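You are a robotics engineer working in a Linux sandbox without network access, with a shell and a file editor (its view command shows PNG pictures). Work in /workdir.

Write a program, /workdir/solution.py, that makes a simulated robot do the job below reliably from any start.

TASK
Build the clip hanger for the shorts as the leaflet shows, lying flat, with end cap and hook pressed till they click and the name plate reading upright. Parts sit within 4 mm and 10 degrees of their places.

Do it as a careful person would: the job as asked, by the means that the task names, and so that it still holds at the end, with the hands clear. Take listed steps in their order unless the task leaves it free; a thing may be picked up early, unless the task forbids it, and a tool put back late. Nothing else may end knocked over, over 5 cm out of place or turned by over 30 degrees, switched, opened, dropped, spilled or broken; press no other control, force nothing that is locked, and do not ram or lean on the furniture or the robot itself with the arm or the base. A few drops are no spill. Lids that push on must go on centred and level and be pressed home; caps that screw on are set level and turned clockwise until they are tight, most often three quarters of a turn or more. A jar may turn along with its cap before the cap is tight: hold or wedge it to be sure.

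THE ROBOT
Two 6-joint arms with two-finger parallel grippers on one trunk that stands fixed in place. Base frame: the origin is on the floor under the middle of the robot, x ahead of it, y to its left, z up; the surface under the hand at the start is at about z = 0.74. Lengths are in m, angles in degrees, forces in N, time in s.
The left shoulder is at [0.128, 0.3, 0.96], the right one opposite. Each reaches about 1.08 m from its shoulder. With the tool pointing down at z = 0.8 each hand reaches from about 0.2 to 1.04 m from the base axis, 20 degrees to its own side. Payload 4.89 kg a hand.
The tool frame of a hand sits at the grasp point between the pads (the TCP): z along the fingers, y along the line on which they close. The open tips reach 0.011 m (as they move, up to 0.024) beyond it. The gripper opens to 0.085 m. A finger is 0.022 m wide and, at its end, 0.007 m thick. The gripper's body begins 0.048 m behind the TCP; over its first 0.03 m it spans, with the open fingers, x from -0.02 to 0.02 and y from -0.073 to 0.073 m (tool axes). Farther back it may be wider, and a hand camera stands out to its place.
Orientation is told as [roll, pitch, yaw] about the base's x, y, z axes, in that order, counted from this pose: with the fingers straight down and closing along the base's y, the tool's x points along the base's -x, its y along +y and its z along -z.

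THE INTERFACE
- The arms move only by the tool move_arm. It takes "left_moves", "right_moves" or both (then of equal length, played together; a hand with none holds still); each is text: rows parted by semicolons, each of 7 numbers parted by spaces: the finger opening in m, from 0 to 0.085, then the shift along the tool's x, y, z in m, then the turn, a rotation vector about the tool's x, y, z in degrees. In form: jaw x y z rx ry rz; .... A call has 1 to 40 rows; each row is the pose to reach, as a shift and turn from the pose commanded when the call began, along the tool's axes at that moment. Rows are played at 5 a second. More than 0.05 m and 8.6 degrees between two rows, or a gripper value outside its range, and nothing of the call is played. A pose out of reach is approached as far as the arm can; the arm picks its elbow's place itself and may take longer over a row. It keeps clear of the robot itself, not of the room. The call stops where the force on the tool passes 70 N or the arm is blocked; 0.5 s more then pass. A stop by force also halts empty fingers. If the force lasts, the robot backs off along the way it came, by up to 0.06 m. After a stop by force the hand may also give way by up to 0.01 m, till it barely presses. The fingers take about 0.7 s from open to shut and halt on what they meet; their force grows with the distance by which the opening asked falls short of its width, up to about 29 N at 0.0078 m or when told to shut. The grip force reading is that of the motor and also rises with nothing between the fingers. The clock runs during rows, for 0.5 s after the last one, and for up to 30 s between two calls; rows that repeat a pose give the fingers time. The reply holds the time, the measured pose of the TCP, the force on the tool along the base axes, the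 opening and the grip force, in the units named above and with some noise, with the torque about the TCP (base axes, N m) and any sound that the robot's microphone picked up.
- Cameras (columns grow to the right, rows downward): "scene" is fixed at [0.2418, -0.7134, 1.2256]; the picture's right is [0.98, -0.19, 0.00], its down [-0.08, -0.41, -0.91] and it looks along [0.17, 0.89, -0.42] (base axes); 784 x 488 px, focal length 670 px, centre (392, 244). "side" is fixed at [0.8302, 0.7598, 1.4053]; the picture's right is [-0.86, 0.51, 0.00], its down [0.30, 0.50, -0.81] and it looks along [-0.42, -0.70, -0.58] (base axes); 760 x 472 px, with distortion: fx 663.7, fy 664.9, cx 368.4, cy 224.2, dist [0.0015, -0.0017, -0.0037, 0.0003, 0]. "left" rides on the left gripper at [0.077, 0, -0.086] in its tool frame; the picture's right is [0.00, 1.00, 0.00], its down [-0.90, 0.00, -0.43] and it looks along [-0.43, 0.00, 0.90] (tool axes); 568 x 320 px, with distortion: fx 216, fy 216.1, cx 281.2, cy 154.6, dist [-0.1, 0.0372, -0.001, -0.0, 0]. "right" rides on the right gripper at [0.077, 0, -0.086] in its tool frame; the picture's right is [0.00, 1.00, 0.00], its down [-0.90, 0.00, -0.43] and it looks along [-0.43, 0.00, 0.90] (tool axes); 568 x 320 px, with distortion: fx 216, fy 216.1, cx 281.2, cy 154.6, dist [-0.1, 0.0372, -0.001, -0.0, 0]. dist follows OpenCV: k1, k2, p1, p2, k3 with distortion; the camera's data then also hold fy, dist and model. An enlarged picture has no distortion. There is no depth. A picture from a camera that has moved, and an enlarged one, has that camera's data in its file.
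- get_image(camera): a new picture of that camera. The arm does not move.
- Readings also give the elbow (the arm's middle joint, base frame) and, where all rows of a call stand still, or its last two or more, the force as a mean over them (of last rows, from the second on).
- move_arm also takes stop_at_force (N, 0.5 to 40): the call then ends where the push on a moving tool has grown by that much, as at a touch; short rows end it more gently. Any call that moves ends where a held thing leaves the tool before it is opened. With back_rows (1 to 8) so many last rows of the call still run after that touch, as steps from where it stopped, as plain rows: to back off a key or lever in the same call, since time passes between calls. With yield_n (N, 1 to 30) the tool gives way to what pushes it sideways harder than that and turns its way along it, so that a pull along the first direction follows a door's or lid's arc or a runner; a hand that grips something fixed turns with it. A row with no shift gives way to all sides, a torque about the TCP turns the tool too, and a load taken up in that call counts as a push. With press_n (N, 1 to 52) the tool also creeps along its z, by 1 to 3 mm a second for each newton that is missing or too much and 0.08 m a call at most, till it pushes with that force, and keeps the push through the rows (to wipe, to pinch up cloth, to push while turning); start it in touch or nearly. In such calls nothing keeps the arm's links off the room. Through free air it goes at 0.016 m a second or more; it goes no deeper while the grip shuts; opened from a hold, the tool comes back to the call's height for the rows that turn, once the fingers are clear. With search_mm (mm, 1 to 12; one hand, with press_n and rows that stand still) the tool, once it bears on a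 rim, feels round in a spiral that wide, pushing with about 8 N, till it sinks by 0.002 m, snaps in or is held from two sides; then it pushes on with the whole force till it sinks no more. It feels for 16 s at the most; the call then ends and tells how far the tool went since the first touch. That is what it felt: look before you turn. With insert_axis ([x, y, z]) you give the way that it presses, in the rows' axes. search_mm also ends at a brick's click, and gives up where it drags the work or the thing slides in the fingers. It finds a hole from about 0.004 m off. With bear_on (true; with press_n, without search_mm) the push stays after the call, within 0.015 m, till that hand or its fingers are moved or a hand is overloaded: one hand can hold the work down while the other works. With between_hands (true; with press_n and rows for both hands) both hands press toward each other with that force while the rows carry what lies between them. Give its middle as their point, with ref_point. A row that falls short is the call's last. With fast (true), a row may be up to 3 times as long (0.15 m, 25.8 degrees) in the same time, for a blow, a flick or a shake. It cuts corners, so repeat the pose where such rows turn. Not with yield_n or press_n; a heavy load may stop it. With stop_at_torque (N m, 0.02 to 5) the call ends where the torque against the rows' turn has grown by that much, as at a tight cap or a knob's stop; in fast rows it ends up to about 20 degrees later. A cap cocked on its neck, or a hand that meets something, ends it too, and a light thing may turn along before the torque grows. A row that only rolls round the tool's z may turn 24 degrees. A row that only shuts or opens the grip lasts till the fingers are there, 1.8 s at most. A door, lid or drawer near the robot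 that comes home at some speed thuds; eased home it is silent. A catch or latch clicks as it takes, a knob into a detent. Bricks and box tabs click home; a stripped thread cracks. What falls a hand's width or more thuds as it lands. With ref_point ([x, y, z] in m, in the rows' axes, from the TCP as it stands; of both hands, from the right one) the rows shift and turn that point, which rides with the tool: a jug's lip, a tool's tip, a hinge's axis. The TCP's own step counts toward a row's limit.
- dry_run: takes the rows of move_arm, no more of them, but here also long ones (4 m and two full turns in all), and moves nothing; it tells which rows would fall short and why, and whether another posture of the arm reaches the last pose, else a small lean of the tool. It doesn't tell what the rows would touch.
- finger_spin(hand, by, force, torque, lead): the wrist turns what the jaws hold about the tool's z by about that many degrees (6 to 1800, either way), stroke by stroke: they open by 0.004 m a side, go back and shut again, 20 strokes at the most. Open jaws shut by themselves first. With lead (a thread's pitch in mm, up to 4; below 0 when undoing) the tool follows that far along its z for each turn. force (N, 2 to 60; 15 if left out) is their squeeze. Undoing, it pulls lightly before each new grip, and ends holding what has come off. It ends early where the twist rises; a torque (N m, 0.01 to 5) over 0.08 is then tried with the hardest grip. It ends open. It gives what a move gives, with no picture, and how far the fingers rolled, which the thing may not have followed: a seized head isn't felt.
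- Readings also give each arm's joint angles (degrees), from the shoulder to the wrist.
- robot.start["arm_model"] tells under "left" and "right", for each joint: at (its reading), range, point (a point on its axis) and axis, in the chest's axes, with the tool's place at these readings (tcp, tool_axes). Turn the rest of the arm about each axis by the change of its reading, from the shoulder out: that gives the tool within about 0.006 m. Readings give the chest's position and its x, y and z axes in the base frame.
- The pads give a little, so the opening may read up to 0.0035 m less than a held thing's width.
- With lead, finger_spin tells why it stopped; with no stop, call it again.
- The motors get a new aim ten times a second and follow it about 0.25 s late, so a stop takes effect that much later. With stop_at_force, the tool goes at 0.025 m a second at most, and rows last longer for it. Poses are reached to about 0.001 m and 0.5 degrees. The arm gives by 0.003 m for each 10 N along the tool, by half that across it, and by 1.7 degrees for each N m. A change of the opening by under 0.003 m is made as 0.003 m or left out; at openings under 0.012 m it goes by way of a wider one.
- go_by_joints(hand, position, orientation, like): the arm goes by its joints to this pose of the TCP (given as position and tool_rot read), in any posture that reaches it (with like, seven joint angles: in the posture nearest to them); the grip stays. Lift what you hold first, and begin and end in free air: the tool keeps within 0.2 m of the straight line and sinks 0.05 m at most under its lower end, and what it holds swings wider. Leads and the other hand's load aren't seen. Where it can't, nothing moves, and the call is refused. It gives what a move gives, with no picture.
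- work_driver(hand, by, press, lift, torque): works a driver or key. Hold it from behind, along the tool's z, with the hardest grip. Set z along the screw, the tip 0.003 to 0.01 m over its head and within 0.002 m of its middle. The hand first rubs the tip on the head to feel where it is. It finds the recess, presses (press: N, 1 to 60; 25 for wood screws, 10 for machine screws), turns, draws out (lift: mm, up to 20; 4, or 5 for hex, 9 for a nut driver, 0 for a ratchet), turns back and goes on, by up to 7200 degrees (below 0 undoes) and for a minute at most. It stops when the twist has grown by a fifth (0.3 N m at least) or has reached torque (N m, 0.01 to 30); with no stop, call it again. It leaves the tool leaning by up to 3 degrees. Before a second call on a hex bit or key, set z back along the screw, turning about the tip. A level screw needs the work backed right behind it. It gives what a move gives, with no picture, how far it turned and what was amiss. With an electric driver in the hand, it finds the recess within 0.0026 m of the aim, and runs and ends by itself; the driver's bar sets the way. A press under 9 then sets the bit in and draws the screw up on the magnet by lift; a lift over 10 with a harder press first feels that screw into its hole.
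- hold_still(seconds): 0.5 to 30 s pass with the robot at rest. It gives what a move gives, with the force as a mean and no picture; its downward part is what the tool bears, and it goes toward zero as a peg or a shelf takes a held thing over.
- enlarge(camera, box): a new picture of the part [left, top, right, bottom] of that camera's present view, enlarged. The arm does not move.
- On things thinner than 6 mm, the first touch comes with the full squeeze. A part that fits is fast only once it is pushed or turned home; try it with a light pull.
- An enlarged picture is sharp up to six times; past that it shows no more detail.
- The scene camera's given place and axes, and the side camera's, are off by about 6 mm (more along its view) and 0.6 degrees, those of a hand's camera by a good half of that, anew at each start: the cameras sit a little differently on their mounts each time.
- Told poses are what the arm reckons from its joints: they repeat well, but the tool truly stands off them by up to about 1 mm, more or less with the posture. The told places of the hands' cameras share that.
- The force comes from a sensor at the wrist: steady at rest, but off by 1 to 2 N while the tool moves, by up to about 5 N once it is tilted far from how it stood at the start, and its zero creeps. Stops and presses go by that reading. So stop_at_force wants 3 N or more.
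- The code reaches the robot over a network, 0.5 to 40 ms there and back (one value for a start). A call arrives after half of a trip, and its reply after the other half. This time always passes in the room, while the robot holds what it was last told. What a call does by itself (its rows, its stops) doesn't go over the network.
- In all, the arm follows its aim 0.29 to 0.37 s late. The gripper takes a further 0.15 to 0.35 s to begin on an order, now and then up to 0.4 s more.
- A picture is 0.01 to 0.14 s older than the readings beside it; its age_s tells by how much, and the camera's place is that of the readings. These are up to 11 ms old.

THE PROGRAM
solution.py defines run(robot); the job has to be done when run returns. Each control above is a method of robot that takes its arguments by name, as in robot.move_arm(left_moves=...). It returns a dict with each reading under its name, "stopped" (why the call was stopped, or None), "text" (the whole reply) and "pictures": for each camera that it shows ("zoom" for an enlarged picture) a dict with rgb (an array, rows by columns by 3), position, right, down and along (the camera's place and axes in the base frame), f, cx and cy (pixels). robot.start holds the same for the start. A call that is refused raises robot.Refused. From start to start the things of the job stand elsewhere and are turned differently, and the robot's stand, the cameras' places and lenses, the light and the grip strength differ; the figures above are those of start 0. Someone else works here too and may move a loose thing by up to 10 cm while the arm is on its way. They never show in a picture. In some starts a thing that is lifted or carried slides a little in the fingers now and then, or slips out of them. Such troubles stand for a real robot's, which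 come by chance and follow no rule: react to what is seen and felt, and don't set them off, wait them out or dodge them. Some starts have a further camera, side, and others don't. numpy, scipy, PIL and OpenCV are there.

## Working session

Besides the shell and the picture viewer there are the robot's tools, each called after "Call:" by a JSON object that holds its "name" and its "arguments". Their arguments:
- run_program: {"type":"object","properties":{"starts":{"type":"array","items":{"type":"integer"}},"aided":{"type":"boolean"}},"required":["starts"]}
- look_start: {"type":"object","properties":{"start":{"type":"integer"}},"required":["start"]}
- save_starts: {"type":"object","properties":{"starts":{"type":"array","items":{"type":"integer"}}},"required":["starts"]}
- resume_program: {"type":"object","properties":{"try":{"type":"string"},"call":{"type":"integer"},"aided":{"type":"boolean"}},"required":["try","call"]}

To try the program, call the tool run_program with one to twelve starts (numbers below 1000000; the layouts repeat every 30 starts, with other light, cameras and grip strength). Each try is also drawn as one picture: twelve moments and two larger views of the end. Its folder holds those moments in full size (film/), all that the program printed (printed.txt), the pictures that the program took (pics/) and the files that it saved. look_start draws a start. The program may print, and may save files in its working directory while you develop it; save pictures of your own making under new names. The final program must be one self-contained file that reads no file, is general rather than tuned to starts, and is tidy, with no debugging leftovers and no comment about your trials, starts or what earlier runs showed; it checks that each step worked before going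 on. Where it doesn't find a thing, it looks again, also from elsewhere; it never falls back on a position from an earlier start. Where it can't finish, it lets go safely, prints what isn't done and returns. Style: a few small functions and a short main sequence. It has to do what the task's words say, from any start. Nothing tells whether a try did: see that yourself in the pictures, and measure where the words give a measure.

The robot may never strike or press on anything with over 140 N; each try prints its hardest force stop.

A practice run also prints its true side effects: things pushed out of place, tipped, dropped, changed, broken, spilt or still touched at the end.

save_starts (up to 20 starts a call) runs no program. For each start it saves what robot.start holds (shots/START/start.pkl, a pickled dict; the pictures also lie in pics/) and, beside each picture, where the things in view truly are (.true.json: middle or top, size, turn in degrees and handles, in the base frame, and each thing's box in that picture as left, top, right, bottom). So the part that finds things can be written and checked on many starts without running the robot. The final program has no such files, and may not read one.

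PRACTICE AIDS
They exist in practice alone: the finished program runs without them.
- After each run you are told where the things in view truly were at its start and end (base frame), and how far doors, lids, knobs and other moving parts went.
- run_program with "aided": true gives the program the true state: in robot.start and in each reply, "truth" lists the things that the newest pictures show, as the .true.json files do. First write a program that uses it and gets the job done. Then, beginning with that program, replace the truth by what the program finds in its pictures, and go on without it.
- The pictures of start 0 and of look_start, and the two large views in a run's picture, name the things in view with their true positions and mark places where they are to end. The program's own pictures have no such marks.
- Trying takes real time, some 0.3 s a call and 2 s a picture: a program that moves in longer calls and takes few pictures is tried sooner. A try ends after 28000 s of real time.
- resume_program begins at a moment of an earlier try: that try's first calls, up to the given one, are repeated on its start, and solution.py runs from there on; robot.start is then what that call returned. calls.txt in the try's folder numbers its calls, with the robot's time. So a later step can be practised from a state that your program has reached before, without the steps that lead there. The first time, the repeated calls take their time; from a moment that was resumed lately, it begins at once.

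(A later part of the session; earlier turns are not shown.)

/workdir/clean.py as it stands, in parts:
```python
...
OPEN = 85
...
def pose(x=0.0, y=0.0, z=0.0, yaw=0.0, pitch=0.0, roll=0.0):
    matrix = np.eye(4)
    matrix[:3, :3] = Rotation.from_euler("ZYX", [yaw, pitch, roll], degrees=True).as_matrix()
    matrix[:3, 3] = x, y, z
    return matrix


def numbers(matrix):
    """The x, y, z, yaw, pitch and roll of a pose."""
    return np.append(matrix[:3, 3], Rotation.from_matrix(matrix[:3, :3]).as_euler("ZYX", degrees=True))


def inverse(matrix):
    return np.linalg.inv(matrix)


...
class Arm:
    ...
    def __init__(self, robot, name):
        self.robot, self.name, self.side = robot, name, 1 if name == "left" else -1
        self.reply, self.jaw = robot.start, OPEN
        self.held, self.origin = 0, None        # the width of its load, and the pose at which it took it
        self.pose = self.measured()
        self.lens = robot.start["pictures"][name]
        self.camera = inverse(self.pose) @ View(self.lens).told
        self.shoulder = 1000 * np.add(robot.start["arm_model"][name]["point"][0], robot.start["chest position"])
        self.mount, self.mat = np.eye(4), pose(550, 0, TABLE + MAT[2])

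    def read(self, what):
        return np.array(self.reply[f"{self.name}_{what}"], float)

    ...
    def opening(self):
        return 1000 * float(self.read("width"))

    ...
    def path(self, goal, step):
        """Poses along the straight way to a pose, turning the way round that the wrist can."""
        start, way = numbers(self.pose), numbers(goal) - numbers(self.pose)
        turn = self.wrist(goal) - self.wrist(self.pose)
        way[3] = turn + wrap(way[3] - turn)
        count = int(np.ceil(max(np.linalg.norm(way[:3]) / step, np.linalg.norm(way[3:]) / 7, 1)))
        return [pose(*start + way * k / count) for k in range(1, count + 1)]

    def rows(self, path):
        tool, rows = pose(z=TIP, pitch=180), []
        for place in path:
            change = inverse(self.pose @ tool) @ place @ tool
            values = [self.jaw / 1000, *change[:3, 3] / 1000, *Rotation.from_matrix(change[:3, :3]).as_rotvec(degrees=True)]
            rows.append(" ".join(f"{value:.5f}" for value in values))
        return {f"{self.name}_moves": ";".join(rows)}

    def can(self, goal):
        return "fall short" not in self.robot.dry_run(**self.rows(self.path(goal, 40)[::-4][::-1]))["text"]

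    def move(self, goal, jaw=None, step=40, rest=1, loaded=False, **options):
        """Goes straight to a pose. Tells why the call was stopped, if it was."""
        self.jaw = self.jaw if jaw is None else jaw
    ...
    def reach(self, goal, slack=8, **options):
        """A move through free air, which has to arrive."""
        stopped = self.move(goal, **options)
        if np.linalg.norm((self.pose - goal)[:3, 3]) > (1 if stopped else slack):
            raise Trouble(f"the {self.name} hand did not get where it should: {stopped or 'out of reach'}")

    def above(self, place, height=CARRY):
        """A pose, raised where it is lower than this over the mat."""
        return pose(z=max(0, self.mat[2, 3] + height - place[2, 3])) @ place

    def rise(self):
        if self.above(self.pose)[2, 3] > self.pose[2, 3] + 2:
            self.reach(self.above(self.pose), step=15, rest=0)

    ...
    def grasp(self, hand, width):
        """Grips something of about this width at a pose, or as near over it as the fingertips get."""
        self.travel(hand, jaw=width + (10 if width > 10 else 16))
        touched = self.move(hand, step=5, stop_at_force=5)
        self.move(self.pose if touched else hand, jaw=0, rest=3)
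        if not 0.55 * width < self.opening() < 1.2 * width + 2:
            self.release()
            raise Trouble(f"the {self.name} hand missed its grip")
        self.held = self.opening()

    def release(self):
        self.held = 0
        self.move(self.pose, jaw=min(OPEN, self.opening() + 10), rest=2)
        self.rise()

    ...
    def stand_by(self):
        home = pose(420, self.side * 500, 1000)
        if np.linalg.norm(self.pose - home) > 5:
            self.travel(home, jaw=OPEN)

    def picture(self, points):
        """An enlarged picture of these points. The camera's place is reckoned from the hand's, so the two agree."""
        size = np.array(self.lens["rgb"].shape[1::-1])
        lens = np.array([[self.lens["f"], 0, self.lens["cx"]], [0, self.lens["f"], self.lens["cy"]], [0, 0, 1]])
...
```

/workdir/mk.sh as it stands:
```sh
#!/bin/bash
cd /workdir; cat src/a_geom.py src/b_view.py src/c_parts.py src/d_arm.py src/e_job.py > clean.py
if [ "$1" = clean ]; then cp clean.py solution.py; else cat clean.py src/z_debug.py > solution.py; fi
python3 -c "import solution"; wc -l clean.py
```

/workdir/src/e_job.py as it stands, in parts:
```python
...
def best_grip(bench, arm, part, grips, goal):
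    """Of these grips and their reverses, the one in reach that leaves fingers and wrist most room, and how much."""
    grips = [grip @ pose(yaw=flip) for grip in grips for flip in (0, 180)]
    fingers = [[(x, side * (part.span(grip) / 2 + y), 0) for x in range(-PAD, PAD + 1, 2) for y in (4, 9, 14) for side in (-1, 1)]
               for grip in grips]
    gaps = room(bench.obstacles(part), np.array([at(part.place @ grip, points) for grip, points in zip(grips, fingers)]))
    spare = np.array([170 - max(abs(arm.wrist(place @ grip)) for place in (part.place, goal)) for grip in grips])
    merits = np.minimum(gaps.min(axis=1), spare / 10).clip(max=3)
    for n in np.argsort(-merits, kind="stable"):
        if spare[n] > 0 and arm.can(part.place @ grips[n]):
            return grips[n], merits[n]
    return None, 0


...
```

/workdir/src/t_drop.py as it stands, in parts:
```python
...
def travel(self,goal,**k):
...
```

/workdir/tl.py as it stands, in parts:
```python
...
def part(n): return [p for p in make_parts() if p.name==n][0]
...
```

```bash
cd /workdir; cat src/z_debug.py; cat src/t_drop.py; cat runs/040_start157/printed.txt | head -50; ls runs | tail -30
```

```text
# ================= debugging aids (not part of the final program)
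import pickle, time, traceback
np.set_printoptions(suppress=True, precision=1, linewidth=200)
NAME={'frame':'wooden hanger frame','sleeve':'non-slip sleeve','rod':'hanger rod','right clip':'waistband clip','left clip':'waistband clip','hook':'swivel hook','end cap':'rod end cap','cube':'size cube','name plate':'name plate'}
LOG={'finds':[],'truth':{}}
VERBOSE=True
import builtins
def print(*a):
    with open('debug.txt','a') as f: builtins.print(*a,file=f)
    if str(a[0]).startswith(('Looking','Stopped','Not fitted','The hanger','Letting','real','Traceback')): builtins.print(*a)
def _note(r):
    if isinstance(r,dict) and r.get('truth'):
        LOG['last']=r['truth']
def _true(part,truth):
    c=[t for t in truth if t['name']==NAME[part.name]]
    if not c: return None
    return min(c,key=lambda t:np.linalg.norm(np.array(t['centre'][:2])*1000-part.place[:2,3]))
def _tstr(t): return 'unseen' if t is None else f"{np.array(t['centre'])*1000} yaw {t['yaw']} tilt {t['tilt']} z {np.array(t['foot_top_z'])*1000}"
_move=Arm.move
def move(self,goal,**k):
    r=_move(self,goal,**k); _note(self.reply); LOG['n']=LOG.get('n',0)+1
    e=numbers(inverse(goal)@self.measured())
    if not k.get('loaded') and 'press_n' not in k and (np.linalg.norm(self.read('force'))>5 or (k.get('rest',1) and np.linalg.norm(e[:3])>2.5 and not r)):
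        print(f"   AUDIT t{self.reply['t']:.0f} {self.name} {numbers(goal)} err {e} F {self.read('force')} T {np.array2string(self.read('torque'),precision=2)} {k} {traceback.extract_stack()[-3].name}/{traceback.extract_stack()[-2].name} | {self.reply['text'][:120]!r}")
    if r or k.get('loaded') or 'heard' in self.reply or 'press_n' in k or (VERBOSE and ('stop_at_force' in k or k.get('jaw')==0)):
        print(f"      t{self.reply['t']:.0f} {self.name} {numbers(goal)} err {np.array2string(e,precision=2)} F {self.read('force')} T {np.array2string(self.read('torque'),precision=2)} w {self.opening():.1f} {self.reply.get('heard','')} {str(r)[:70] if r else ''}")
    return r
Arm.move=move
_pic=Arm.picture
def picture(self,points):
    rb=self.robot
    class R:
        def enlarge(_,**k):
            r=rb.enlarge(**k); _note(r); LOG.setdefault('pics',[]).append((r['pictures']['zoom'],self.mount)); return r
    self.robot=R()
    try: return _pic(self,points)
    finally: self.robot=rb
Arm.picture=picture
_match,_refine=match,refine
def match(*a):
    r=_match(*a); LOG['score']=r[0]
    if a[4]==2: print(f'   survey {a[1].name} {r[0]:.2f} {numbers(r[1])[[0,1,3]]}')
    return r
_rw=right_way
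def right_way(*a):
    r=_rw(*a); LOG["agree"]=r[1]; return r
def refine(*a,**k):
    r=_refine(*a,**k); LOG.setdefault('ref',[]).append(r); return r
_find=find
def find(bench,arm,part):
    LOG['ref']=[]; n=len(LOG.get('pics',[])); before=part.place
    try: _find(bench,arm,part)
    finally:
        t=_true(part,LOG.get('last',[]))
        print(f"  find {part.name} ({arm.name}) pic {n} sc {LOG.get("score",0):.2f} ag {LOG.get("agree",0):.2f}{" TIPPED" if part.tipped else ""}",*[f'{numbers(p)} {s:.2f}' for p,s in LOG['ref']],'| true',_tstr(t), '| seat err', numbers(inverse(bench.frame.place@part.seat)@part.place)[[0,1,3]] if part.seated and part is not bench.frame else '')
        LOG['finds'].append((part.name,arm.name,n,len(LOG.get('pics',[])),before,part.place,arm.mat,t,part.seated,[(o.name,o.place) for o in bench.others(part)]))
_sf=shortfall
def shortfall(bench):
    r=_sf(bench); t=[t for t in LOG.get('last',[]) if t['name']=='hanger rod']
    tr=-(inverse(bench.frame.place@bench.named('rod').seat)@np.append(1000*np.array(t[0]['centre']),1))[0] if t else None
    print(f"  shortfall pic {len(LOG['pics'])-1} {r} true {tr}"); LOG.setdefault('short',[]).append((len(LOG['pics'])-1,bench.frame.place,r,tr)); return r
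_cal=Arm.calibrate
def calibrate(self,mat):
    _cal(self,mat); print(self.name,'mount',np.round(numbers(self.mount),2).tolist(),'mat',np.round(numbers(self.mat),2).tolist())
Arm.calibrate=calibrate
def _wrap(name):
    f=globals()[name]
    def g(bench,*a):
        p=[x for x in a if isinstance(x,Part)]
        print(f"{name} {p[0].name if p else ''} t={bench.right.reply['t']:.0f}/{bench.left.reply['t']:.0f}")
        return f(bench,*a)
    globals()[name]=g
for n in ('set_in','thread','press_cap','press_hook','lay_aside','survey'): _wrap(n)
_run=run
def run(robot):
    t0=time.time()
    try: _run(robot)
    except Exception: print(traceback.format_exc()[-600:]); builtins.print(traceback.format_exc()[-400:])
    print('real',round(time.time()-t0),'moves',LOG.get('n'),'pics',len(LOG.get('pics',[])))
    pickle.dump(LOG,open('log.pkl','wb'))

# ---- practice harness: lets go of parts on the way
P={'rod':0.5,'hook':0.3,'end cap':0.2,'name plate':0.5,'cube':0.3,'right clip':0.8,'left clip':0.8,'sleeve':0.3}
SKIP=[]
SEED=5
DROP={}
_fetch=fetch
def fetch(bench,arm,part):
    r=_fetch(bench,arm,part)
    if part.name in DROP: arm.drop=DROP.pop(part.name); arm.dropname=part.name
    return r
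_travel=Arm.travel
def travel(self,goal,**k):
    f=getattr(self,'drop',None)
    if f is not None and self.held:
        self.drop=None; self.rise()
        path=self.path(self.above(goal),5)
        self.reach(path[min(len(path)-1,int(f*len(path)))],rest=0)
        held=self.held; self.held=0
        print(f'DROP {self.dropname} at {f:.2f} {numbers(self.pose)}'); builtins.print('drop',self.dropname)
        self.move(self.pose,jaw=held+8,rest=3); self.held=held; self.jaw=0
    return _travel(self,goal,**k)
Arm.travel=travel
_run2=run
def run(robot):
    T={t['name']:t for t in robot.start['truth']}
    c=np.round(np.array(T['name plate']['centre'][:2])*1000) if 'name plate' in T else np.array([1,1])
    rng=np.random.default_rng([SEED,*np.abs(c).astype(int)])
    if not any(np.abs(c-s).max()<3 for s in SKIP):
        for n,p in P.items():
            if rng.random()<p: DROP[n]=rng.uniform(0.55,1)
    _run2(robot)
right 85 -254.5 77 every row is in reach | right hand would fall short: row 5 (row 5: the arm would meet the robot's body; short by 0.006 m and 0.0 degrees; no clear posture
right 85 -271 81 right hand would fall short: r | right hand would fall short: row 5 (row 5: the arm would meet the robot's body; short by 0.027 m and 2.0 degrees; no clear posture
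right 85 -288 86 right hand would fall short: r | right hand would fall short: row 4, 5 (row 4: the arm would meet the robot's body; short by 0.007 m and 11.0 degrees; no clear pos
right -95 -254.5 -103 right hand would fall short: r | right hand would fall short: row 5 (row 5: the arm would meet the robot's body; short by 0.006 m and 0.0 degrees; no clear posture
right -95 -271 -99 right hand would fall short: r | right hand would fall short: row 4, 5 (row 4: the arm would meet the robot's body; short by 0.004 m and 8.0 degrees; no clear post
right -95 -288 -94 right hand would fall short: r | right hand would fall short: row 4, 5 (row 4: the arm would meet the robot's body; short by 0.013 m and 23.0 degrees; no clear pos
right -5 -254.5 -13 every row is in reach | right hand would fall short: row 2 (row 2: the arm would meet the robot's body; short by 0.005 m and 0.0 degrees; no clear posture
right -5 -271 -9 right hand would fall short: r | right hand would fall short: row 2 (row 2: the arm would meet the robot's body; short by 0.025 m and 0.0 degrees; no clear posture
right -5 -288 -4 right hand would fall short: r | right hand would fall short: row 1, 2 (row 1: the arm would meet the robot's body; short by 0.007 m and 2.0 degrees; no clear post
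right 175 -254.5 167 right hand would fall short: r | right hand would fall short: row 8 (row 8: the arm would meet the robot's body; short by 0.006 m and 0.0 degrees; no clear posture
right 175 -271 171 right hand would fall short: r | right hand would fall short: row 7, 8 (row 7: the arm would meet the robot's body; short by 0.006 m and 23.0 degrees; no clear pos
right 175 -288 176 right hand would fall short: r | right hand would fall short: row 6, 7, 8 (row 6: the arm would meet the robot's body; short by 0.006 m and 19.0 degrees; no clear 
left 85 -254.5 146 every row is in reach | every row is in reach
left 85 -271 147 every row is in reach | every row is in reach
left 85 -288 148 every row is in reach | every row is in reach
left -95 -254.5 -34 every row is in reach | every row is in reach
left -95 -271 -33 every row is in reach | every row is in reach
left -95 -288 -32 every row is in reach | every row is in reach
left -5 -254.5 56 every row is in reach | left hand would fall short: row 1 (row 1: the arm would meet the other arm; short by 0.011 m and 2.0 degrees; another posture of t
left -5 -271 57 every row is in reach | left hand would fall short: row 1 (row 1: the arm would meet the other arm; short by 0.019 m and 4.0 degrees; another posture of t
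left -5 -288 58 every row is in reach | left hand would fall short: row 1, 2 (row 1: the arm would meet the other arm; short by 0.025 m and 5.0 degrees; another posture o
left 175 -254.5 -124 left hand would fall short: ro | left hand would fall short: row 7, 8 (row 7: the arm would meet the other arm; short by 0.004 m and 180.0 degrees; another posture
left 175 -271 -123 left hand would fall short: ro | left hand would fall short: row 7 (row 7: the arm would meet the other arm; short by 0.004 m and 189.0 degrees; another posture of
left 175 -288 -122 left hand would fall short: ro | left hand would fall short: row 7 (row 7: the arm would meet the other arm; short by 0.004 m and 198.0 degrees; another posture of
[ 274.3 -254.7  776.1   85.1    0.     0.1] []
right hand would fall short: row 1 (row 1: the arm would meet the robot's body; short by 0.008 m and 0.0 degrees; no clear posture reaches the last pose from here; it does with the tool turned by [-1.0, -15.0, 0.0] degrees about the base axes)
right hand would fall short: row 1 (row 1: the arm would meet the robot's body; short by 0.019 m and 0.0 degrees; no clear posture reaches the last pose from here; it does with the tool turned by [-1.0, -15.0, 0.0] degrees about the base axes)
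[ 274.3 -254.6  755.6   85.1    0.1    0.3] ["right hand out of reach, approached as far as the arm can: row 6 (row 6: the arm would meet the robot's body; short by 0.007 m and 0.0 degrees)"]
036_start186
036_start187
036_start188
036_start189
036_start195
037_start180
037_start181
037_start182
037_start183
037_start184
037_start185
037_start186
037_start187
037_start188
037_start189
037_start195
038_start210
038_start211
038_start214
038_start217
038_start220
038_start221
038_start222
038_start223
038_start224
038_start226
038_start227
038_start228
039_start221
040_start157
```

```bash
cd /workdir; cat runs/038_start221/printed.txt | cut -c1-200 | head -60; echo ------; cat runs/038_start227/printed.txt | cut -c1-200 | head -60
```

```text
drop left clip
Looking again: the left hand lost its load
Looking again: the left hand missed its grip
Looking again: the left hand missed its grip
Looking again: the left hand missed its grip
Looking again: the left hand missed its grip
Looking again: the left hand missed its grip
Looking again: the left hand missed its grip
Looking again: the left hand missed its grip
Looking again: the left hand missed its grip
Not fitted: sleeve, right clip, left clip, rod, end cap, cube, hook, name plate
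real 935 moves 241 pics 95
------
Looking again: the right hand missed its grip
drop right clip
Looking again: the right hand lost its load
drop left clip
Looking again: the left hand lost its load
drop rod
Looking again: the right hand lost its load
drop cube
Looking again: the right hand lost its load
Looking again: the right hand missed its grip
Looking again: the right hand missed its grip
Looking again: the right hand missed its grip
Looking again: the right hand missed its grip
Looking again: the right hand missed its grip
Looking again: the right hand missed its grip
Looking again: the right hand missed its grip
drop name plate
Looking again: the right hand lost its load
The hanger is built.
real 1811 moves 448 pics 167
```

```bash
cd /workdir; grep -v survey runs/038_start221/debug.txt | cut -c1-260 | head -90
```

```text
left mount [-3.13, -1.9, -2.62, -0.16, 0.29, 0.13] mat [428.0, -18.0, 745.68, 0.11, 0.0, 0.0]
right mount [-1.54, 0.64, 1.06, 0.31, -0.3, 0.1] mat [428.0, -18.0, 745.88, 0.06, 0.0, 0.0]
set_in sleeve t=65/60
  find frame (right) pic 17 sc 0.86 ag 1.00 [439.5 -20.  753.9   0.1  -0.   -0. ] 0.96 | true [440. -20. 754.] yaw -90.0 tilt 90 z [746. 762.] | seat err 
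  find sleeve (right) pic 18 sc 0.94 ag 1.00 [316.6  10.1 753.9  90.1  -0.    0. ] 0.99 | true [317.  10. 754.] yaw 179.0 tilt 90 z [746. 762.] | seat err 
      t90 right [316.6  10.1 748.9  90.1  -0.    0. ] err [ 0.36  0.16 -0.08 -0.11  0.1  -0.  ] F [ 0.5 -0.1  0.1] T [0.02 0.06 0.  ] w 26.0  
      t92 right [316.6  10.1 748.9  90.1  -0.    0. ] err [ 0.36  0.2  -0.08 -0.11  0.1   0.1 ] F [ 0.7 -0.6  0.2] T [ 0.08  0.09 -0.02] w 15.2  
      t98 right [399.5 -19.6 755.8  90.1   0.   -0. ] err [ 0.05 -0.16 -0.1  -0.07 -0.    0.  ] F [-0.5 -0.2  0.1] T [ 0.01 -0.08  0.  ] w 15.2  
      t100 right [399.5 -19.6 748.3  90.1   0.   -0. ] err [ 0.05 -0.12  0.8  -0.07 -0.    0.1 ] F [-0.2  0.1  0.5] T [ 0.09 -0.01  0.02] w 15.2  stopped in row 4 (right hand): the force on the tool changed by as muc
  find sleeve (right) pic 19 sc 0.94 ag 1.00 [399.3 -20.1 753.9  90.1  -0.   -0. ] 1.00 | true [400. -20. 754.] yaw -180.0 tilt 90 z [746. 762.] | seat err [-0.1  0.3  0. ]
set_in right clip t=106/60
  find frame (right) pic 20 sc 0.86 ag 1.00 [439.5 -20.2 753.9   0.   -0.   -0. ] 0.97 | true [440. -20. 754.] yaw -90.0 tilt 90 z [746. 762.] | seat err 
  find right clip (right) pic 21 sc 0.97 ag 0.88 [ 550.1 -208.7  753.9 -136.2   -0.    -0. ] 0.97 | true [ 550. -209.  754.] yaw 134.0 tilt 0 z [746. 762.] | seat err 
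      t119 right [ 562.3 -196.9  748.9 -136.2   -0.    -0. ] err [-0.09  0.23  0.32  0.03  0.1   0.1 ] F [-0.1 -0.1  0.1] T [ 0.01 -0.03  0.01] w 32.5  
      t121 right [ 562.3 -196.9  748.9 -136.2   -0.    -0. ] err [-0.09  0.23  0.32  0.03  0.1   0.1 ] F [-0.3 -0.1  0.1] T [ 0.02 -0.03  0.02] w 22.0  
      t130 right [ 372.5 -143.3  756.2    0.    -0.    -0. ] err [ 0.08 -0.22  0.1   0.25  0.1   0.2 ] F [-0.4  0.1  0. ] T [-0.01 -0.05 -0.01] w 22.0  
      t131 right [ 372.5 -143.3  748.7    0.    -0.    -0. ] err [-0.02 -0.34  0.5  -0.05  0.1  -0.1 ] F [-1.2 -1.   2.3] T [ 0.08 -0.1   0.01] w 22.0  
  find right clip (right) pic 22 sc 0.97 ag 0.76 [ 389.8 -143.5  753.9    0.    -0.     0. ] 0.97 | true [ 390. -144.  754.] yaw -90.0 tilt 0 z [746. 762.] | seat err [ 0.2 -0.2 -0. ]
set_in left clip t=136/60
  find frame (left) pic 23 sc 0.91 ag 1.00 [439.5 -20.1 753.7   0.1  -0.   -0. ] 0.93 | true [440. -20. 754.] yaw -90.0 tilt 90 z [746. 762.] | seat err 
  find left clip (left) pic 24 sc 0.97 ag 0.67 [381.7 187.  753.7  94.3  -0.   -0. ] 0.97 | true [382. 187. 754.] yaw 4.0 tilt 0 z [746. 762.] | seat err 
      t154 left [382.9 170.  748.7  94.3  -0.   -0. ] err [-0.43  0.65  0.62  0.15  0.1   0.2 ] F [0.1 0.1 0.5] T [-0.01  0.02  0.  ] w 32.5  
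      t155 left [382.9 170.  748.7  94.3  -0.   -0. ] err [-0.43  0.65  0.72  0.15  0.1   0.2 ] F [ 0.1 -0.1  0.6] T [ 0.01  0.01 -0.01] w 22.0  
DROP left clip at 0.68 [374.8 121.9 775.5  27.    0.    0.1]
Looking again: the left hand lost its load
set_in left clip t=180/175
  find frame (left) pic 29 sc 0.92 ag 1.00 [439.4 -19.8 753.7   0.1  -0.   -0. ] 0.97 | true [440. -20. 754.] yaw -90.0 tilt 90 z [746. 762.] | seat err 
  find left clip (left) pic 30 sc 0.44 ag 0.14 TIPPED [377.8 146.6 753.7  43.4  -0.   -0. ] 0.45 | true [377. 149. 757.] yaw 150.0 tilt 90 z [746. 768.] | seat err 
lay_aside left clip t=189/195
  find left clip (left) pic 31 sc 0.45 ag 0.15 TIPPED [374.2 150.2 753.7  43.   -0.   -0. ] 0.46 | true [377. 149. 757.] yaw 150.0 tilt 90 z [746. 768.] | seat err 
   AUDIT t201 left [374.2 150.2 775.7 -47.  -35.    0. ] err [ 1.6  2.  -0.7  2.   2.5  1.3] F [-0.6 -0.7 -0.6] T [ 0.01 -0.08  0.08] {'jaw': np.float64(68.0)} travel/reach | 't: 200.7\nleft_position: [0.3677, 0.1594, 0.7963]\nleft_tool_rot: [-0.1, -32.5, -44.
   AUDIT t202 left [374.2 150.2 755.7 -47.  -35.    0. ] err [12.4  1.9 14.7  1.7  2.3  1.5] F [-0.2 -0.9 -0.7] T [ 0.02 -0.04  0.06] {'step': 5, 'stop_at_force': 5} take/grasp | 't: 201.6\nleft_position: [0.3675, 0.1593, 0.795]\nleft_tool_rot: [0.3, -32.7, -4
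      t202 left [374.2 150.2 755.7 -47.  -35.    0. ] err [12.39  1.86 14.67  1.74  2.28  1.48] F [-0.2 -0.9 -0.7] T [ 0.02 -0.04  0.06] w 68.0  
   AUDIT t203 left [374.2 150.2 755.7 -47.  -35.    0. ] err [12.4  1.8 14.6  1.7  2.3  1.5] F [-0.3 -0.9 -0.7] T [ 0.03 -0.05  0.07] {'jaw': 0, 'rest': 3} take/grasp | 't: 203.2\nleft_position: [0.3675, 0.1592, 0.795]\nleft_tool_rot: [0.3, -32.7, -44.9]\nleft
      t203 left [374.2 150.2 755.7 -47.  -35.    0. ] err [12.45  1.79 14.63  1.74  2.28  1.48] F [-0.3 -0.9 -0.7] T [ 0.03 -0.05  0.07] w 0.0  
Looking again: the left hand missed its grip
   AUDIT t207 left [ 420.  500. 1000.    0.    0.    0.] err [ -43.2 -349.9 -225.2  -44.9  -32.7    0.3] F [-0.3 -1.  -0.7] T [ 0.03 -0.04  0.07] {'jaw': 85} travel/reach | 't: 206.7\nleft_position: [0.3675, 0.1592, 0.795]\nleft_tool_rot: [0.3, -32.7, -44.9]\n
set_in left clip t=220/215
  find frame (left) pic 36 sc 0.91 ag 1.00 [439.5 -19.8 753.7   0.1  -0.   -0. ] 0.97 | true [440. -20. 754.] yaw -90.0 tilt 90 z [746. 762.] | seat err 
  find left clip (left) pic 37 sc 0.46 ag 0.14 TIPPED [376.5 148.7 753.7  37.1  -0.    0. ] 0.20 | true [377. 149. 757.] yaw 150.0 tilt 90 z [746. 768.] | seat err 
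lay_aside left clip t=232/239
  find left clip (left) pic 38 sc 0.45 ag 0.15 TIPPED [374.4 150.  753.7  43.    0.    0. ] 0.46 | true [377. 149. 757.] yaw 150.0 tilt 90 z [746. 768.] | seat err 
   AUDIT t245 left [374.4 150.  775.7 -47.  -35.   -0. ] err [ 1.5  2.2 -0.8  2.2  2.4  1.3] F [-0.3 -0.8 -0.7] T [ 0.02 -0.05  0.07] {'jaw': np.float64(68.0)} travel/reach | 't: 244.7\nleft_position: [0.368, 0.1594, 0.7961]\nleft_tool_rot: [-0.2, -32.6, -44.4
   AUDIT t246 left [374.4 150.  755.7 -47.  -35.   -0. ] err [12.3  2.2 14.5  1.9  2.3  1. ] F [-0.2 -1.1 -1. ] T [ 0.04 -0.05  0.08] {'step': 5, 'stop_at_force': 5} take/grasp | 't: 245.6\nleft_position: [0.3681, 0.1595, 0.7948]\nleft_tool_rot: [-0.3, -32.7, 
      t246 left [374.4 150.  755.7 -47.  -35.   -0. ] err [12.31  2.24 14.48  1.87  2.28  0.98] F [-0.2 -1.1 -1. ] T [ 0.04 -0.05  0.08] w 68.5  
   AUDIT t247 left [374.4 150.  755.7 -47.  -35.   -0. ] err [12.3  2.2 14.5  1.8  2.3  0.9] F [-0.2 -1.  -1.2] T [ 0.01 -0.07  0.07] {'jaw': 0, 'rest': 3} take/grasp | 't: 247.2\nleft_position: [0.3681, 0.1595, 0.7948]\nleft_tool_rot: [-0.3, -32.7, -44.9]\nle
      t247 left [374.4 150.  755.7 -47.  -35.   -0. ] err [12.31  2.22 14.48  1.79  2.28  0.92] F [-0.2 -1.  -1.2] T [ 0.01 -0.07  0.07] w 0.0  
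Looking again: the left hand missed its grip
   AUDIT t250 left [ 420.  500. 1000.    0.    0.    0.] err [ -42.8 -349.7 -225.4  -44.9  -32.7   -0.3] F [-0.2 -0.9 -1. ] T [ 0.01 -0.06  0.08] {'jaw': 85} travel/reach | 't: 250.5\nleft_position: [0.3681, 0.1595, 0.7948]\nleft_tool_rot: [-0.3, -32.7, -44.9]
lay_aside right clip t=264/259
  find right clip (right) pic 43 sc 0.96 ag 0.78 [ 390.  -143.7  753.9    0.1   -0.     0. ] 0.97 | true [ 390. -144.  754.] yaw -90.0 tilt 0 z [746. 762.] | seat err 
      t278 right [ 373.4 -143.7  748.9    0.1   -0.     0. ] err [-0.11 -0.1   0.42  0.1   0.    0.2 ] F [-0.2 -0.4 -0.5] T [ 0.05 -0.04 -0.01] w 32.0  
      t280 right [ 373.4 -143.7  748.9    0.1   -0.     0. ] err [-0.11 -0.1   0.42  0.1   0.    0.2 ] F [ 0.  -0.4 -0.7] T [ 0.06 -0.02  0.  ] w 22.0  
      t288 right [318.  -74.8 748.8  90.    0.    0. ] err [ 0.06 -0.06  0.6   0.2   0.1   0.  ] F [ 0.1 -0.8  1.6] T [0.12 0.03 0.02] w 22.0  
set_in sleeve t=290/259
  find frame (right) pic 44 sc 0.86 ag 1.00 [439.5 -19.9 753.9   0.1  -0.   -0. ] 0.97 | true [440. -20. 754.] yaw -90.0 tilt 90 z [746. 762.] | seat err 
  find sleeve (right) pic 45 sc 0.95 ag 1.00 [399.4 -20.1 753.9  90.1   0.    0. ] 1.00 | true [400. -20. 754.] yaw 177.0 tilt 90 z [746. 762.] | seat err 
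      t302 right [399.4 -20.1 748.9  90.1   0.    0. ] err [ 0.1   0.36  0.12  0.03 -0.1   0.3 ] F [-0.7 -0.8  0.4] T [ 0.1  -0.09  0.01] w 25.5  
      t304 right [399.4 -20.1 748.9  90.1   0.    0. ] err [ 0.2   0.36  0.22  0.03 -0.1   0.3 ] F [-0.6 -0.5  0.1] T [ 0.07 -0.08  0.01] w 15.2  
      t305 right [399.5 -19.7 750.1  90.1   0.   -0. ] err [ 0.29 -0.32  0.2   0.02 -0.1   0.3 ] F [-0.4 -0.2 -0.6] T [ 0.02 -0.05  0.  ] w 15.2  
      t306 right [399.5 -19.7 748.6  90.1   0.   -0. ] err [ 0.1  -0.51  1.2   0.12  0.1  -0.4 ] F [-0.4 -0.9  0.5] T [ 0.15 -0.01  0.02] w 15.2  stopped in row 2 (right hand): the force on the tool changed by as muc
  find sleeve (right) pic 46 sc 0.95 ag 1.00 [400.1 -19.9 753.9  90.2  -0.   -0. ] 1.00 | true [400. -20. 754.] yaw 177.0 tilt 90 z [746. 762.] | seat err [ 0.1 -0.6  0.1]
set_in right clip t=313/259
  find frame (right) pic 47 sc 0.86 ag 1.00 [439.5 -19.9 753.9   0.1  -0.   -0. ] 0.96 | true [440. -20. 754.] yaw -90.0 tilt 90 z [746. 762.] | seat err 
  find right clip (right) pic 48 sc 0.97 ag 0.84 [318.2 -57.6 753.9  90.3   0.    0. ] 0.97 | true [318. -58. 754.] yaw 0.0 tilt 0 z [746. 762.] | seat err 
      t324 right [318.2 -74.6 748.9  90.3   0.    0. ] err [-0.17 -0.23  0.12  0.04  0.1   0.1 ] F [ 0.6  0.1 -0.5] T [-0.02  0.06  0.  ] w 32.5  
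      t326 right [318.2 -74.6 748.9  90.3   0.    0. ] err [-0.17 -0.23  0.12  0.04  0.1   0.1 ] F [ 0.3  0.1 -0.5] T [-0.02  0.03  0.01] w 22.0  
      t333 right [ 372.5 -143.   756.     0.1   -0.    -0. ] err [ 0.24 -0.02  0.4   0.21 -0.1   0.  ] F [-1.2  0.2  0.4] T [-0.03 -0.19  0.01] w 22.0  
      t335 right [ 372.5 -143.   748.5    0.1   -0.    -0. ] err [ 0.14  0.08  0.2   0.21 -0.1   0.  ] F [-1.1  0.8  0.5] T [-0.14 -0.15  0.02] w 22.0  
  find right clip (right) pic 49 sc 0.97 ag 0.78 [ 389.9 -143.3  753.9   -0.3   -0.     0. ] 0.97 | true [ 390. -143.  754.] yaw -90.0 tilt 0 z [746. 762.] | seat err [ 0.2 -0.3 -0.4]
set_in left clip t=340/259
  find frame (left) pic 50 sc 0.92 ag 1.00 [439.6 -19.7 753.7   0.1  -0.   -0. ] 0.97 | true [440. -20. 754.] yaw -90.0 tilt 90 z [746. 762.] | seat err 
  find left clip (left) pic 51 sc 0.45 ag 0.15 TIPPED [376.5 148.9 753.7  36.7  -0.    0. ] 0.20 | true [377. 149. 757.] yaw -142.0 tilt 90 z [746. 768.] | seat err 
lay_aside left clip t=344/351
  find left clip (left) pic 52 sc 0.45 ag 0.14 TIPPED [374.3 150.2 753.7  43.    0.   -0. ] 0.47 | true [377. 149. 757.] yaw -142.0 tilt 90 z [746. 768.] | seat err 
   AUDIT t357 left [374.3 150.2 775.7 -47.  -35.   -0. ] err [ 2.1  2.3 -1.   2.3  2.4  1.5] F [-0.2 -0.7 -0.5] T [ 0.01 -0.04  0.05] {'jaw': np.float64(68.0)} travel/reach | 't: 356.6\nleft_position: [0.3683, 0.1592, 0.7963]\nleft_tool_rot: [-0.1, -32.6, -44.
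   AUDIT t358 left [374.3 150.2 755.7 -47.  -35.   -0. ] err [12.1  2.1 13.2  2.3  2.5  1.6] F [-0.4 -0.6 -0.7] T [-0.01 -0.06  0.06] {'step': 5, 'stop_at_force': 5} take/grasp | 't: 357.7\nleft_position: [0.3682, 0.159, 0.7937]\nleft_tool_rot: [0.0, -32.5, -4
      t358 left [374.3 150.2 755.7 -47.  -35.   -0. ] err [12.08  2.12 13.25  2.32  2.47  1.58] F [-0.4 -0.6 -0.7] T [-0.01 -0.06  0.06] w 68.5  
   AUDIT t359 left [374.3 150.2 755.7 -47.  -35.   -0. ] err [12.   1.5 13.3  2.2  2.5  1.5] F [-0.4 -1.  -1. ] T [ 0.03 -0.08  0.08] {'jaw': 0, 'rest': 3} take/grasp | 't: 359.3\nleft_position: [0.3677, 0.1587, 0.7937]\nleft_tool_rot: [0.0, -32.5, -44.4]\nlef
      t359 left [374.3 150.2 755.7 -47.  -35.   -0. ] err [11.98  1.52 13.32  2.24  2.47  1.52] F [-0.4 -1.  -1. ] T [ 0.03 -0.08  0.08] w 0.0  
Looking again: the left hand missed its grip
   AUDIT t364 left [ 420.  500. 1000.    0.    0.    0.] err [ -43.  -350.3 -226.5  -44.4  -32.5    0. ] F [-0.3 -1.  -0.7] T [ 0.05 -0.05  0.09] {'jaw': 85} travel/reach | 't: 364.4\nleft_position: [0.3678, 0.1587, 0.7937]\nleft_tool_rot: [0.0, -32.5, -44.4]\
set_in left clip t=378/373
  find frame (left) pic 57 sc 0.92 ag 1.00 [439.9 -20.  753.7   0.1  -0.   -0. ] 0.98 | true [440. -20. 754.] yaw -90.0 tilt 90 z [746. 762.] | seat err 
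  find left clip (left) pic 58 sc 0.45 ag 0.14 TIPPED [377.9 146.7 753.7  43.4  -0.    0. ] 0.46 | true [377. 149. 757.] yaw -130.0 tilt 90 z [746. 768.] | seat err 
lay_aside left clip t=391/398
  find left clip (left) pic 59 sc 0.45 ag 0.15 TIPPED [374.5 150.4 753.7  43.   -0.   -0. ] 0.46 | true [377. 149. 757.] yaw -130.0 tilt 90 z [746. 768.] | seat err 
   AUDIT t404 left [374.5 150.4 775.7 -47.  -35.    0. ] err [ 2.6  2.1 -0.7  1.8  2.4  1.4] F [-0.4 -0.9 -0.8] T [ 0.01 -0.06  0.07] {'jaw': np.float64(68.0)} travel/reach | 't: 403.9\nleft_position: [0.3686, 0.159, 0.7968]\nleft_tool_rot: [0.2, -32.6, -44.8]
   AUDIT t405 left [374.5 150.4 755.7 -47.  -35.    0. ] err [13.5  2.1 14.6  1.9  2.4  1.4] F [-0.7 -1.1 -1. ] T [ 0.03 -0.09  0.1 ] {'step': 5, 'stop_at_force': 5} take/grasp | 't: 404.8\nleft_position: [0.3687, 0.1589, 0.7956]\nleft_tool_rot: [0.1, -32.6, -
      t405 left [374.5 150.4 755.7 -47.  -35.    0. ] err [13.5   2.12 14.6   1.92  2.38  1.41] F [-0.7 -1.1 -1. ] T [ 0.03 -0.09  0.1 ] w 68.0  
```

```bash
cd /workdir; grep -v "   survey" runs/038_start227/debug.txt | cut -c1-240 | grep -n -B6 "missed its grip" | head -120
```

```text
11-  find sleeve (right) pic 19 sc 0.93 ag 1.00 [449.8 -70.4 753.4  89.9  -0.    0. ] 0.99 | true [450. -70. 754.] yaw -179.0 tilt 90 z [746. 762.] | seat err [-0.3  0.1  0.1]
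12-set_in right clip t=104/61
13-  find frame (right) pic 20 sc 0.86 ag 1.00 [490.  -70.4 753.4  -0.1  -0.   -0. ] 0.97 | true [490. -70. 754.] yaw -90.0 tilt 90 z [746. 762.] | seat err 
14-  find right clip (right) pic 21 sc 0.97 ag 0.91 [ 563.9 -363.6  753.4 -131.6   -0.     0. ] 0.97 | true [ 564. -364.  754.] yaw 138.0 tilt 0 z [746. 762.] | seat err 
15-      t117 right [ 575.2 -350.9  748.4 -131.6   -0.     0. ] err [ 0.07  0.05 -0.06 -0.09  0.2  -0.  ] F [-0.9 -0.6  1.1] T [ 0.09 -0.15  0.01] w 31.8  
16-      t119 right [ 575.2 -350.9  748.4 -131.6   -0.     0. ] err [ 0.41 -0.18 -0.16 -0.09 -0.3  -0.2 ] F [-1.4 -0.1  1.1] T [ 0.03 -0.21  0.  ] w 0.0  
17:Looking again: the right hand missed its grip
--
122-  find frame (right) pic 75 sc 0.95 ag 1.00 [490.4 -73.  753.4  -0.1  -0.   -0. ] 0.95 | true [490. -73. 754.] yaw -90.0 tilt 90 z [746. 762.] | seat err 
123-  find cube (right) pic 76 sc 0.81 ag 1.00 TIPPED [ 533.8 -147.8  753.4  113.     0.    -0. ] 1.00 | true [ 533. -148.  754.] yaw -67.0 tilt 0 z [746. 762.] | seat err 
124-lay_aside cube t=614/596
125-  find cube (right) pic 78 sc 0.80 ag 1.00 TIPPED [ 533.6 -147.7  753.4  113.1    0.    -0. ] 1.00 | true [ 533. -148.  754.] yaw -67.0 tilt 0 z [746. 762.] | seat err 
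126-      t628 right [ 542.8 -143.8  748.4   11.1   -0.    -0. ] err [ 0.37  0.19 13.04  0.04  0.1  -0.1 ] F [ 0.2 -0.1  1.4] T [ 0.02 -0.01  0.02] w 26.2  stopped in row 5 (right hand): the force on the tool changed by as muc
127-      t630 right [ 543.2 -143.5  761.4   11.1    0.1   -0.1] err [-0.  -0.   0.1 -0.   0.  -0. ] F [-0.1 -0.3  1.6] T [ 0.06 -0.01  0.01] w 0.0  
128:Looking again: the right hand missed its grip
--
131-  find frame (right) pic 84 sc 0.95 ag 1.00 [490.7 -72.8 753.4  -0.1  -0.   -0. ] 0.94 | true [490. -73. 754.] yaw -90.0 tilt 90 z [746. 762.] | seat err 
132-  find cube (right) pic 85 sc 0.81 ag 1.00 TIPPED [ 533.8 -147.3  753.4  113.    -0.    -0. ] 1.00 | true [ 533. -147.  754.] yaw -67.0 tilt 0 z [746. 762.] | seat err 
133-lay_aside cube t=662/644
134-  find cube (right) pic 87 sc 0.82 ag 1.00 TIPPED [ 534.  -147.2  753.4  112.9    0.    -0. ] 1.00 | true [ 533. -147.  754.] yaw -67.0 tilt 0 z [746. 762.] | seat err 
135-      t676 right [ 543.2 -143.3  748.4   10.9   -0.    -0. ] err [ 0.25  0.29 13.34 -0.14  0.1  -0.1 ] F [ 0.  -1.1  1.2] T [ 0.16 -0.08 -0.01] w 25.9  stopped in row 5 (right hand): the force on the tool changed by as muc
136-      t678 right [ 543.4 -142.9  761.7   10.8    0.1   -0.1] err [-0.1   0.02  0.1   0.    0.    0.  ] F [-0.8 -1.   1.1] T [ 0.16 -0.08  0.01] w 0.0  
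137:Looking again: the right hand missed its grip
--
140-  find frame (right) pic 93 sc 0.93 ag 1.00 [490.8 -73.  753.4  -0.1  -0.    0. ] 0.86 | true [490. -73. 754.] yaw -90.0 tilt 90 z [746. 762.] | seat err 
141-  find cube (right) pic 94 sc 0.80 ag 1.00 TIPPED [ 533.8 -146.3  753.4  112.7   -0.    -0. ] 1.00 | true [ 533. -146.  754.] yaw -67.0 tilt 0 z [746. 762.] | seat err 
142-lay_aside cube t=712/693
143-  find cube (right) pic 96 sc 0.81 ag 1.00 TIPPED [ 533.8 -146.3  753.4  112.7    0.    -0. ] 1.00 | true [ 533. -146.  754.] yaw -67.0 tilt 0 z [746. 762.] | seat err 
144-      t725 right [ 543.  -142.4  748.4   10.7   -0.    -0. ] err [-0.13 -0.08 13.44  0.05  0.    0.  ] F [ 0.1 -0.6  1.7] T [ 0.11 -0.04  0.  ] w 25.5  stopped in row 5 (right hand): the force on the tool changed by as muc
145-      t727 right [ 542.9 -142.5  761.8   10.8    0.     0. ] err [-0.1   0.02  0.   -0.    0.    0.  ] F [ 0.  -0.4  1.1] T [0.06 0.02 0.01] w 0.0  
146:Looking again: the right hand missed its grip
--
149-  find frame (right) pic 102 sc 0.94 ag 1.00 [490.4 -73.  753.4  -0.1  -0.   -0. ] 0.96 | true [490. -73. 754.] yaw -90.0 tilt 90 z [746. 762.] | seat err 
150-  find cube (right) pic 103 sc 0.80 ag 1.00 TIPPED [ 533.6 -145.8  753.4  112.7   -0.    -0. ] 1.00 | true [ 533. -146.  754.] yaw -67.0 tilt 0 z [746. 762.] | seat err 
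151-lay_aside cube t=760/742
152-  find cube (right) pic 105 sc 0.80 ag 1.00 TIPPED [ 533.9 -146.   753.4  112.7    0.    -0. ] 1.00 | true [ 533. -146.  754.] yaw -67.0 tilt 0 z [746. 762.] | seat err 
153-      t774 right [ 543.1 -142.1  748.4   10.7   -0.    -0. ] err [ 0.26  0.25 13.04  0.19  0.2   0.2 ] F [ 0.5 -0.9  0.7] T [0.12 0.02 0.01] w 26.2  stopped in row 5 (right hand): the force on the tool changed by as muc
154-      t776 right [ 543.3 -141.8  761.4   10.9    0.2    0.2] err [-0.   0.   0.2 -0.   0.  -0. ] F [-0.1  0.   0.8] T [ 0.   -0.03  0.  ] w 0.0  
155:Looking again: the right hand missed its grip
--
158-  find frame (right) pic 111 sc 0.95 ag 1.00 [490.6 -72.9 753.4  -0.1  -0.   -0. ] 0.96 | true [490. -73. 754.] yaw -90.0 tilt 90 z [746. 762.] | seat err 
159-  find cube (right) pic 112 sc 0.80 ag 1.00 TIPPED [ 533.7 -145.5  753.4  112.5    0.    -0. ] 1.00 | true [ 533. -145.  754.] yaw -67.0 tilt 0 z [746. 762.] | seat err 
160-lay_aside cube t=809/790
161-  find cube (right) pic 114 sc 0.81 ag 1.00 TIPPED [ 533.6 -145.4  753.4  112.6    0.    -0. ] 1.00 | true [ 533. -145.  754.] yaw -67.0 tilt 0 z [746. 762.] | seat err 
162-      t823 right [ 542.9 -141.5  748.4   10.6   -0.    -0. ] err [ 0.26  0.07 13.24 -0.32  0.    0.  ] F [-0.2 -0.8  1.6] T [ 0.11 -0.09 -0.01] w 26.2  stopped in row 5 (right hand): the force on the tool changed by as muc
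163-      t825 right [ 543.1 -141.4  761.6   10.3    0.    -0. ] err [-0.  -0.   0.1 -0.   0.  -0. ] F [-0.9 -0.9  0.5] T [ 0.16 -0.09  0.  ] w 0.0  
164:Looking again: the right hand missed its grip
--
167-  find frame (right) pic 120 sc 0.95 ag 1.00 [490.5 -73.  753.4  -0.1  -0.   -0. ] 0.94 | true [490. -73. 754.] yaw -90.0 tilt 90 z [746. 762.] | seat err 
168-  find cube (right) pic 121 sc 0.80 ag 1.00 TIPPED [ 534.6 -145.2  753.4  110.4    0.    -0. ] 1.00 | true [ 534. -145.  754.] yaw -69.0 tilt 0 z [746. 762.] | seat err 
169-lay_aside cube t=858/840
170-  find cube (right) pic 123 sc 0.81 ag 1.00 TIPPED [ 534.5 -145.2  753.4  110.4    0.    -0. ] 1.00 | true [ 534. -145.  754.] yaw -69.0 tilt 0 z [746. 762.] | seat err 
171-      t872 right [ 543.8 -141.7  748.4    8.4   -0.     0. ] err [ 0.34  0.09 12.04  0.18  0.1   0.2 ] F [ 0.3 -0.3  0.1] T [ 0.04 -0.04  0.  ] w 25.5  stopped in row 6 (right hand): the force on the tool changed by as muc
172-      t874 right [ 544.1 -141.5  760.4    8.6    0.1    0.2] err [-0.1   0.02  1.2   0.    0.   -0.  ] F [-0.5 -1.7  3.8] T [0.12 0.01 0.03] w 0.0  
173:Looking again: the right hand missed its grip
--
177-  find frame (right) pic 129 sc 0.95 ag 1.00 [490.4 -72.9 753.4  -0.1  -0.   -0. ] 0.95 | true [490. -73. 754.] yaw -90.0 tilt 90 z [746. 762.] | seat err 
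178-  find cube (right) pic 130 sc 0.81 ag 1.00 TIPPED [ 534.4 -145.2  753.4  110.2    0.    -0. ] 1.00 | true [ 534. -145.  754.] yaw -70.0 tilt 0 z [746. 762.] | seat err 
179-lay_aside cube t=908/890
180-  find cube (right) pic 132 sc 0.80 ag 1.00 TIPPED [ 534.2 -145.   753.4  110.3    0.     0. ] 1.00 | true [ 534. -145.  754.] yaw -70.0 tilt 0 z [746. 762.] | seat err 
181-      t922 right [ 543.6 -141.5  748.4    8.3    0.    -0. ] err [ 0.76 -0.18 11.94  0.11  0.1  -0.2 ] F [-0.5 -1.2  0.2] T [ 0.16 -0.08  0.  ] w 25.9  stopped in row 6 (right hand): the force on the tool changed by as muc
182-      t924 right [ 544.4 -141.6  760.3    8.4    0.1   -0.2] err [-0.23 -0.17  1.6  -0.    0.   -0.  ] F [-0.8 -1.7  4.4] T [ 0.12 -0.01 -0.02] w 0.0  
183:Looking again: the right hand missed its grip
```

```bash
cd /workdir; python3 - <<'E'
import re
p='src/d_arm.py'; s=open(p).read()
s=s.replace('''        self.held, self.origin = 0, None        # the width of its load, and the pose at which it took it
''','''        self.held, self.origin = 0, None        # the width of its load, and the pose at which it took it
        self.missed = []                        # the poses at which a grip has failed
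''')
s=s.replace('''    def can(self, goal):
        return "fall short" not in self.robot.dry_run(**self.rows(self.path(goal, 40)[::-4][::-1]))["text"]
''','''    def can(self, goal):
        """Whether the hand gets to a pose from above."""
        route = self.path(self.above(goal), 40)[::-4][::-1] + [goal]
        return "fall short" not in self.robot.dry_run(**self.rows(route))["text"]
''')
s=s.replace('''        if not 0.55 * width < self.opening() < 1.2 * width + 2:
            self.release()
''','''        if not 0.55 * width < self.opening() < 1.2 * width + 2:
            self.missed.append(hand)
            self.release()
''')
s=s.replace('''        if np.linalg.norm(self.pose - home) > 5:
            self.travel(home, jaw=OPEN)
''','''        if np.linalg.norm(self.pose - home) > 5:
            self.rise()
            if not self.can(home):              # too near the robot's body to go straight
                self.move(pose(max(0, 480 - self.pose[0, 3])) @ self.pose)
            self.reach(home, jaw=OPEN)
''')
open(p,'w').write(s)
p='src/e_job.py'; s=open(p).read()
s=s.replace('''    merits = np.minimum(gaps.min(axis=1), spare / 10).clip(max=3)
''','''    misses = [sum(np.linalg.norm(numbers(inverse(hand) @ part.place @ grip)) < 6 for hand in arm.missed) for grip in grips]
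    merits = np.minimum(gaps.min(axis=1), spare / 10).clip(max=3) - 1.5 * np.array(misses)
''')
open(p,'w').write(s)
E
diff -r old/v38 src; ./mk.sh; cat clean.py src/z_debug.py src/t_drop.py > solution.py; python3 -c "import solution"; cat runs/039_start221/printed.txt | cut -c1-300 | head -30; cat runs/039_start221/debug.txt 2>/dev/null | cut -c1-300 | head
```

```text
diff -r old/v38/d_arm.py src/d_arm.py
10a11
>         self.missed = []                        # the poses at which a grip has failed
48c49,51
<         return "fall short" not in self.robot.dry_run(**self.rows(self.path(goal, 40)[::-4][::-1]))["text"]
---
>         """Whether the hand gets to a pose from above."""
>         route = self.path(self.above(goal), 40)[::-4][::-1] + [goal]
>         return "fall short" not in self.robot.dry_run(**self.rows(route))["text"]
100a104
>             self.missed.append(hand)
128c132,135
<             self.travel(home, jaw=OPEN)
---
>             self.rise()
>             if not self.can(home):              # too near the robot's body to go straight
>                 self.move(pose(max(0, 480 - self.pose[0, 3])) @ self.pose)
>             self.reach(home, jaw=OPEN)
diff -r old/v38/e_job.py src/e_job.py
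142c142,143
<     merits = np.minimum(gaps.min(axis=1), spare / 10).clip(max=3)
---
>     misses = [sum(np.linalg.norm(numbers(inverse(hand) @ part.place @ grip)) < 6 for hand in arm.missed) for grip in grips]
>     merits = np.minimum(gaps.min(axis=1), spare / 10).clip(max=3) - 1.5 * np.array(misses)
945 clean.py
[431.4 146.1 781.6  -0.2  11.   -0.3] ([], [17.4, 18.7, 0.0, 121.7, 129.9, 86.5, 16.9])
dry coarse every row is in reach
dry fine every row is in reach
[376.9 149.6 775.8 -45.1 -32.8   0.5] (["left hand out of reach, approached as far as the arm can: row 10 (row 10: the arm would meet the robot's body; short by 0.003 m and 3.0 degrees)", "left joints allow a turn about the tool's z of: [140.0, -200.0]"], [9.1, 25.6, 0.0, 159.4, 212.9, 71.8, -31.3])
dry left hand would fall short: row 1 (row 1: the arm would meet the robot's body; short by 0.021 m and 3.0 degrees; no clear posture reaches the last pose from here; it does with the tool turned by [-8.0, 9.0, -9.0] degrees about the base axes)
[376.9 149.5 774.7 -45.  -32.9   0.4] (["left hand out of reach, approached as far as the arm can: row 1 (row 1: the arm would meet the robot's body; short by 0.004 m and 1.0 degrees)", "left joints allow a turn about the tool's z of: [140.0, -200.0]"], [9.0, 26.1, 0.0, 159.4, 213.3, 71.7, -31.3])
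[376.9 149.5 774.7 -45.  -32.9   0.4] (["left hand out of reach, approached as far as the arm can: row 1 (row 1: the arm would meet the robot's body; short by 0.02 m and 3.0 degrees)", "left joints allow a turn about the tool's z of: [140.0, -200.0]"], [9.0, 26.1, 0.0, 159.4, 213.3, 71.7, -31.3])
[376.9 149.5 774.7 -45.  -32.9   0.4] (["left joints allow a turn about the tool's z of: [140.0, -200.0]"], [9.0, 26.1, 0.0, 159.4, 213.3, 71.7, -31.3])
dry left hand would fall short: row 1, 2, 3, 4, 5, 6, 7, 8, 9, 10, 11 (row 1: the arm would meet the robot's body; short by 0.037 m and 5.0 degrees; another posture of the arm reaches the last pose)
[376.9 149.5 774.7 -45.  -32.9   0.4] (["left hand out of reach, approached as far as the arm can: row 1 (row 1: the arm would meet the robot's body; short by 0.037 m and 5.0 degrees)", "left joints allow a turn about the tool's z of: [140.0, -200.0]"], [9.0, 26.1, 0.0, 159.4, 213.3, 71.7, -31.3])
[376.9 149.5 774.7 -45.  -32.9   0.4] (["left hand out of reach, approached as far as the arm can: row 1 (row 1: the arm would meet the robot's body; short by 0.03 m and 0.0 degrees)", "left joints allow a turn about the tool's z of: [140.0, -200.0]"], [9.0, 26.1, 0.0, 159.4, 213.3, 71.7, -31.3])
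[376.9 149.5 774.7 -45.  -32.9   0.4] (["left hand out of reach, approached as far as the arm can: row 1 (row 1: the arm would meet the robot's body; short by 0.037 m and 5.0 degrees)", "left joints allow a turn about the tool's z of: [140.0, -200.0]"], [9.0, 26.1, 0.0, 159.4, 213.3, 71.7, -31.3])
```

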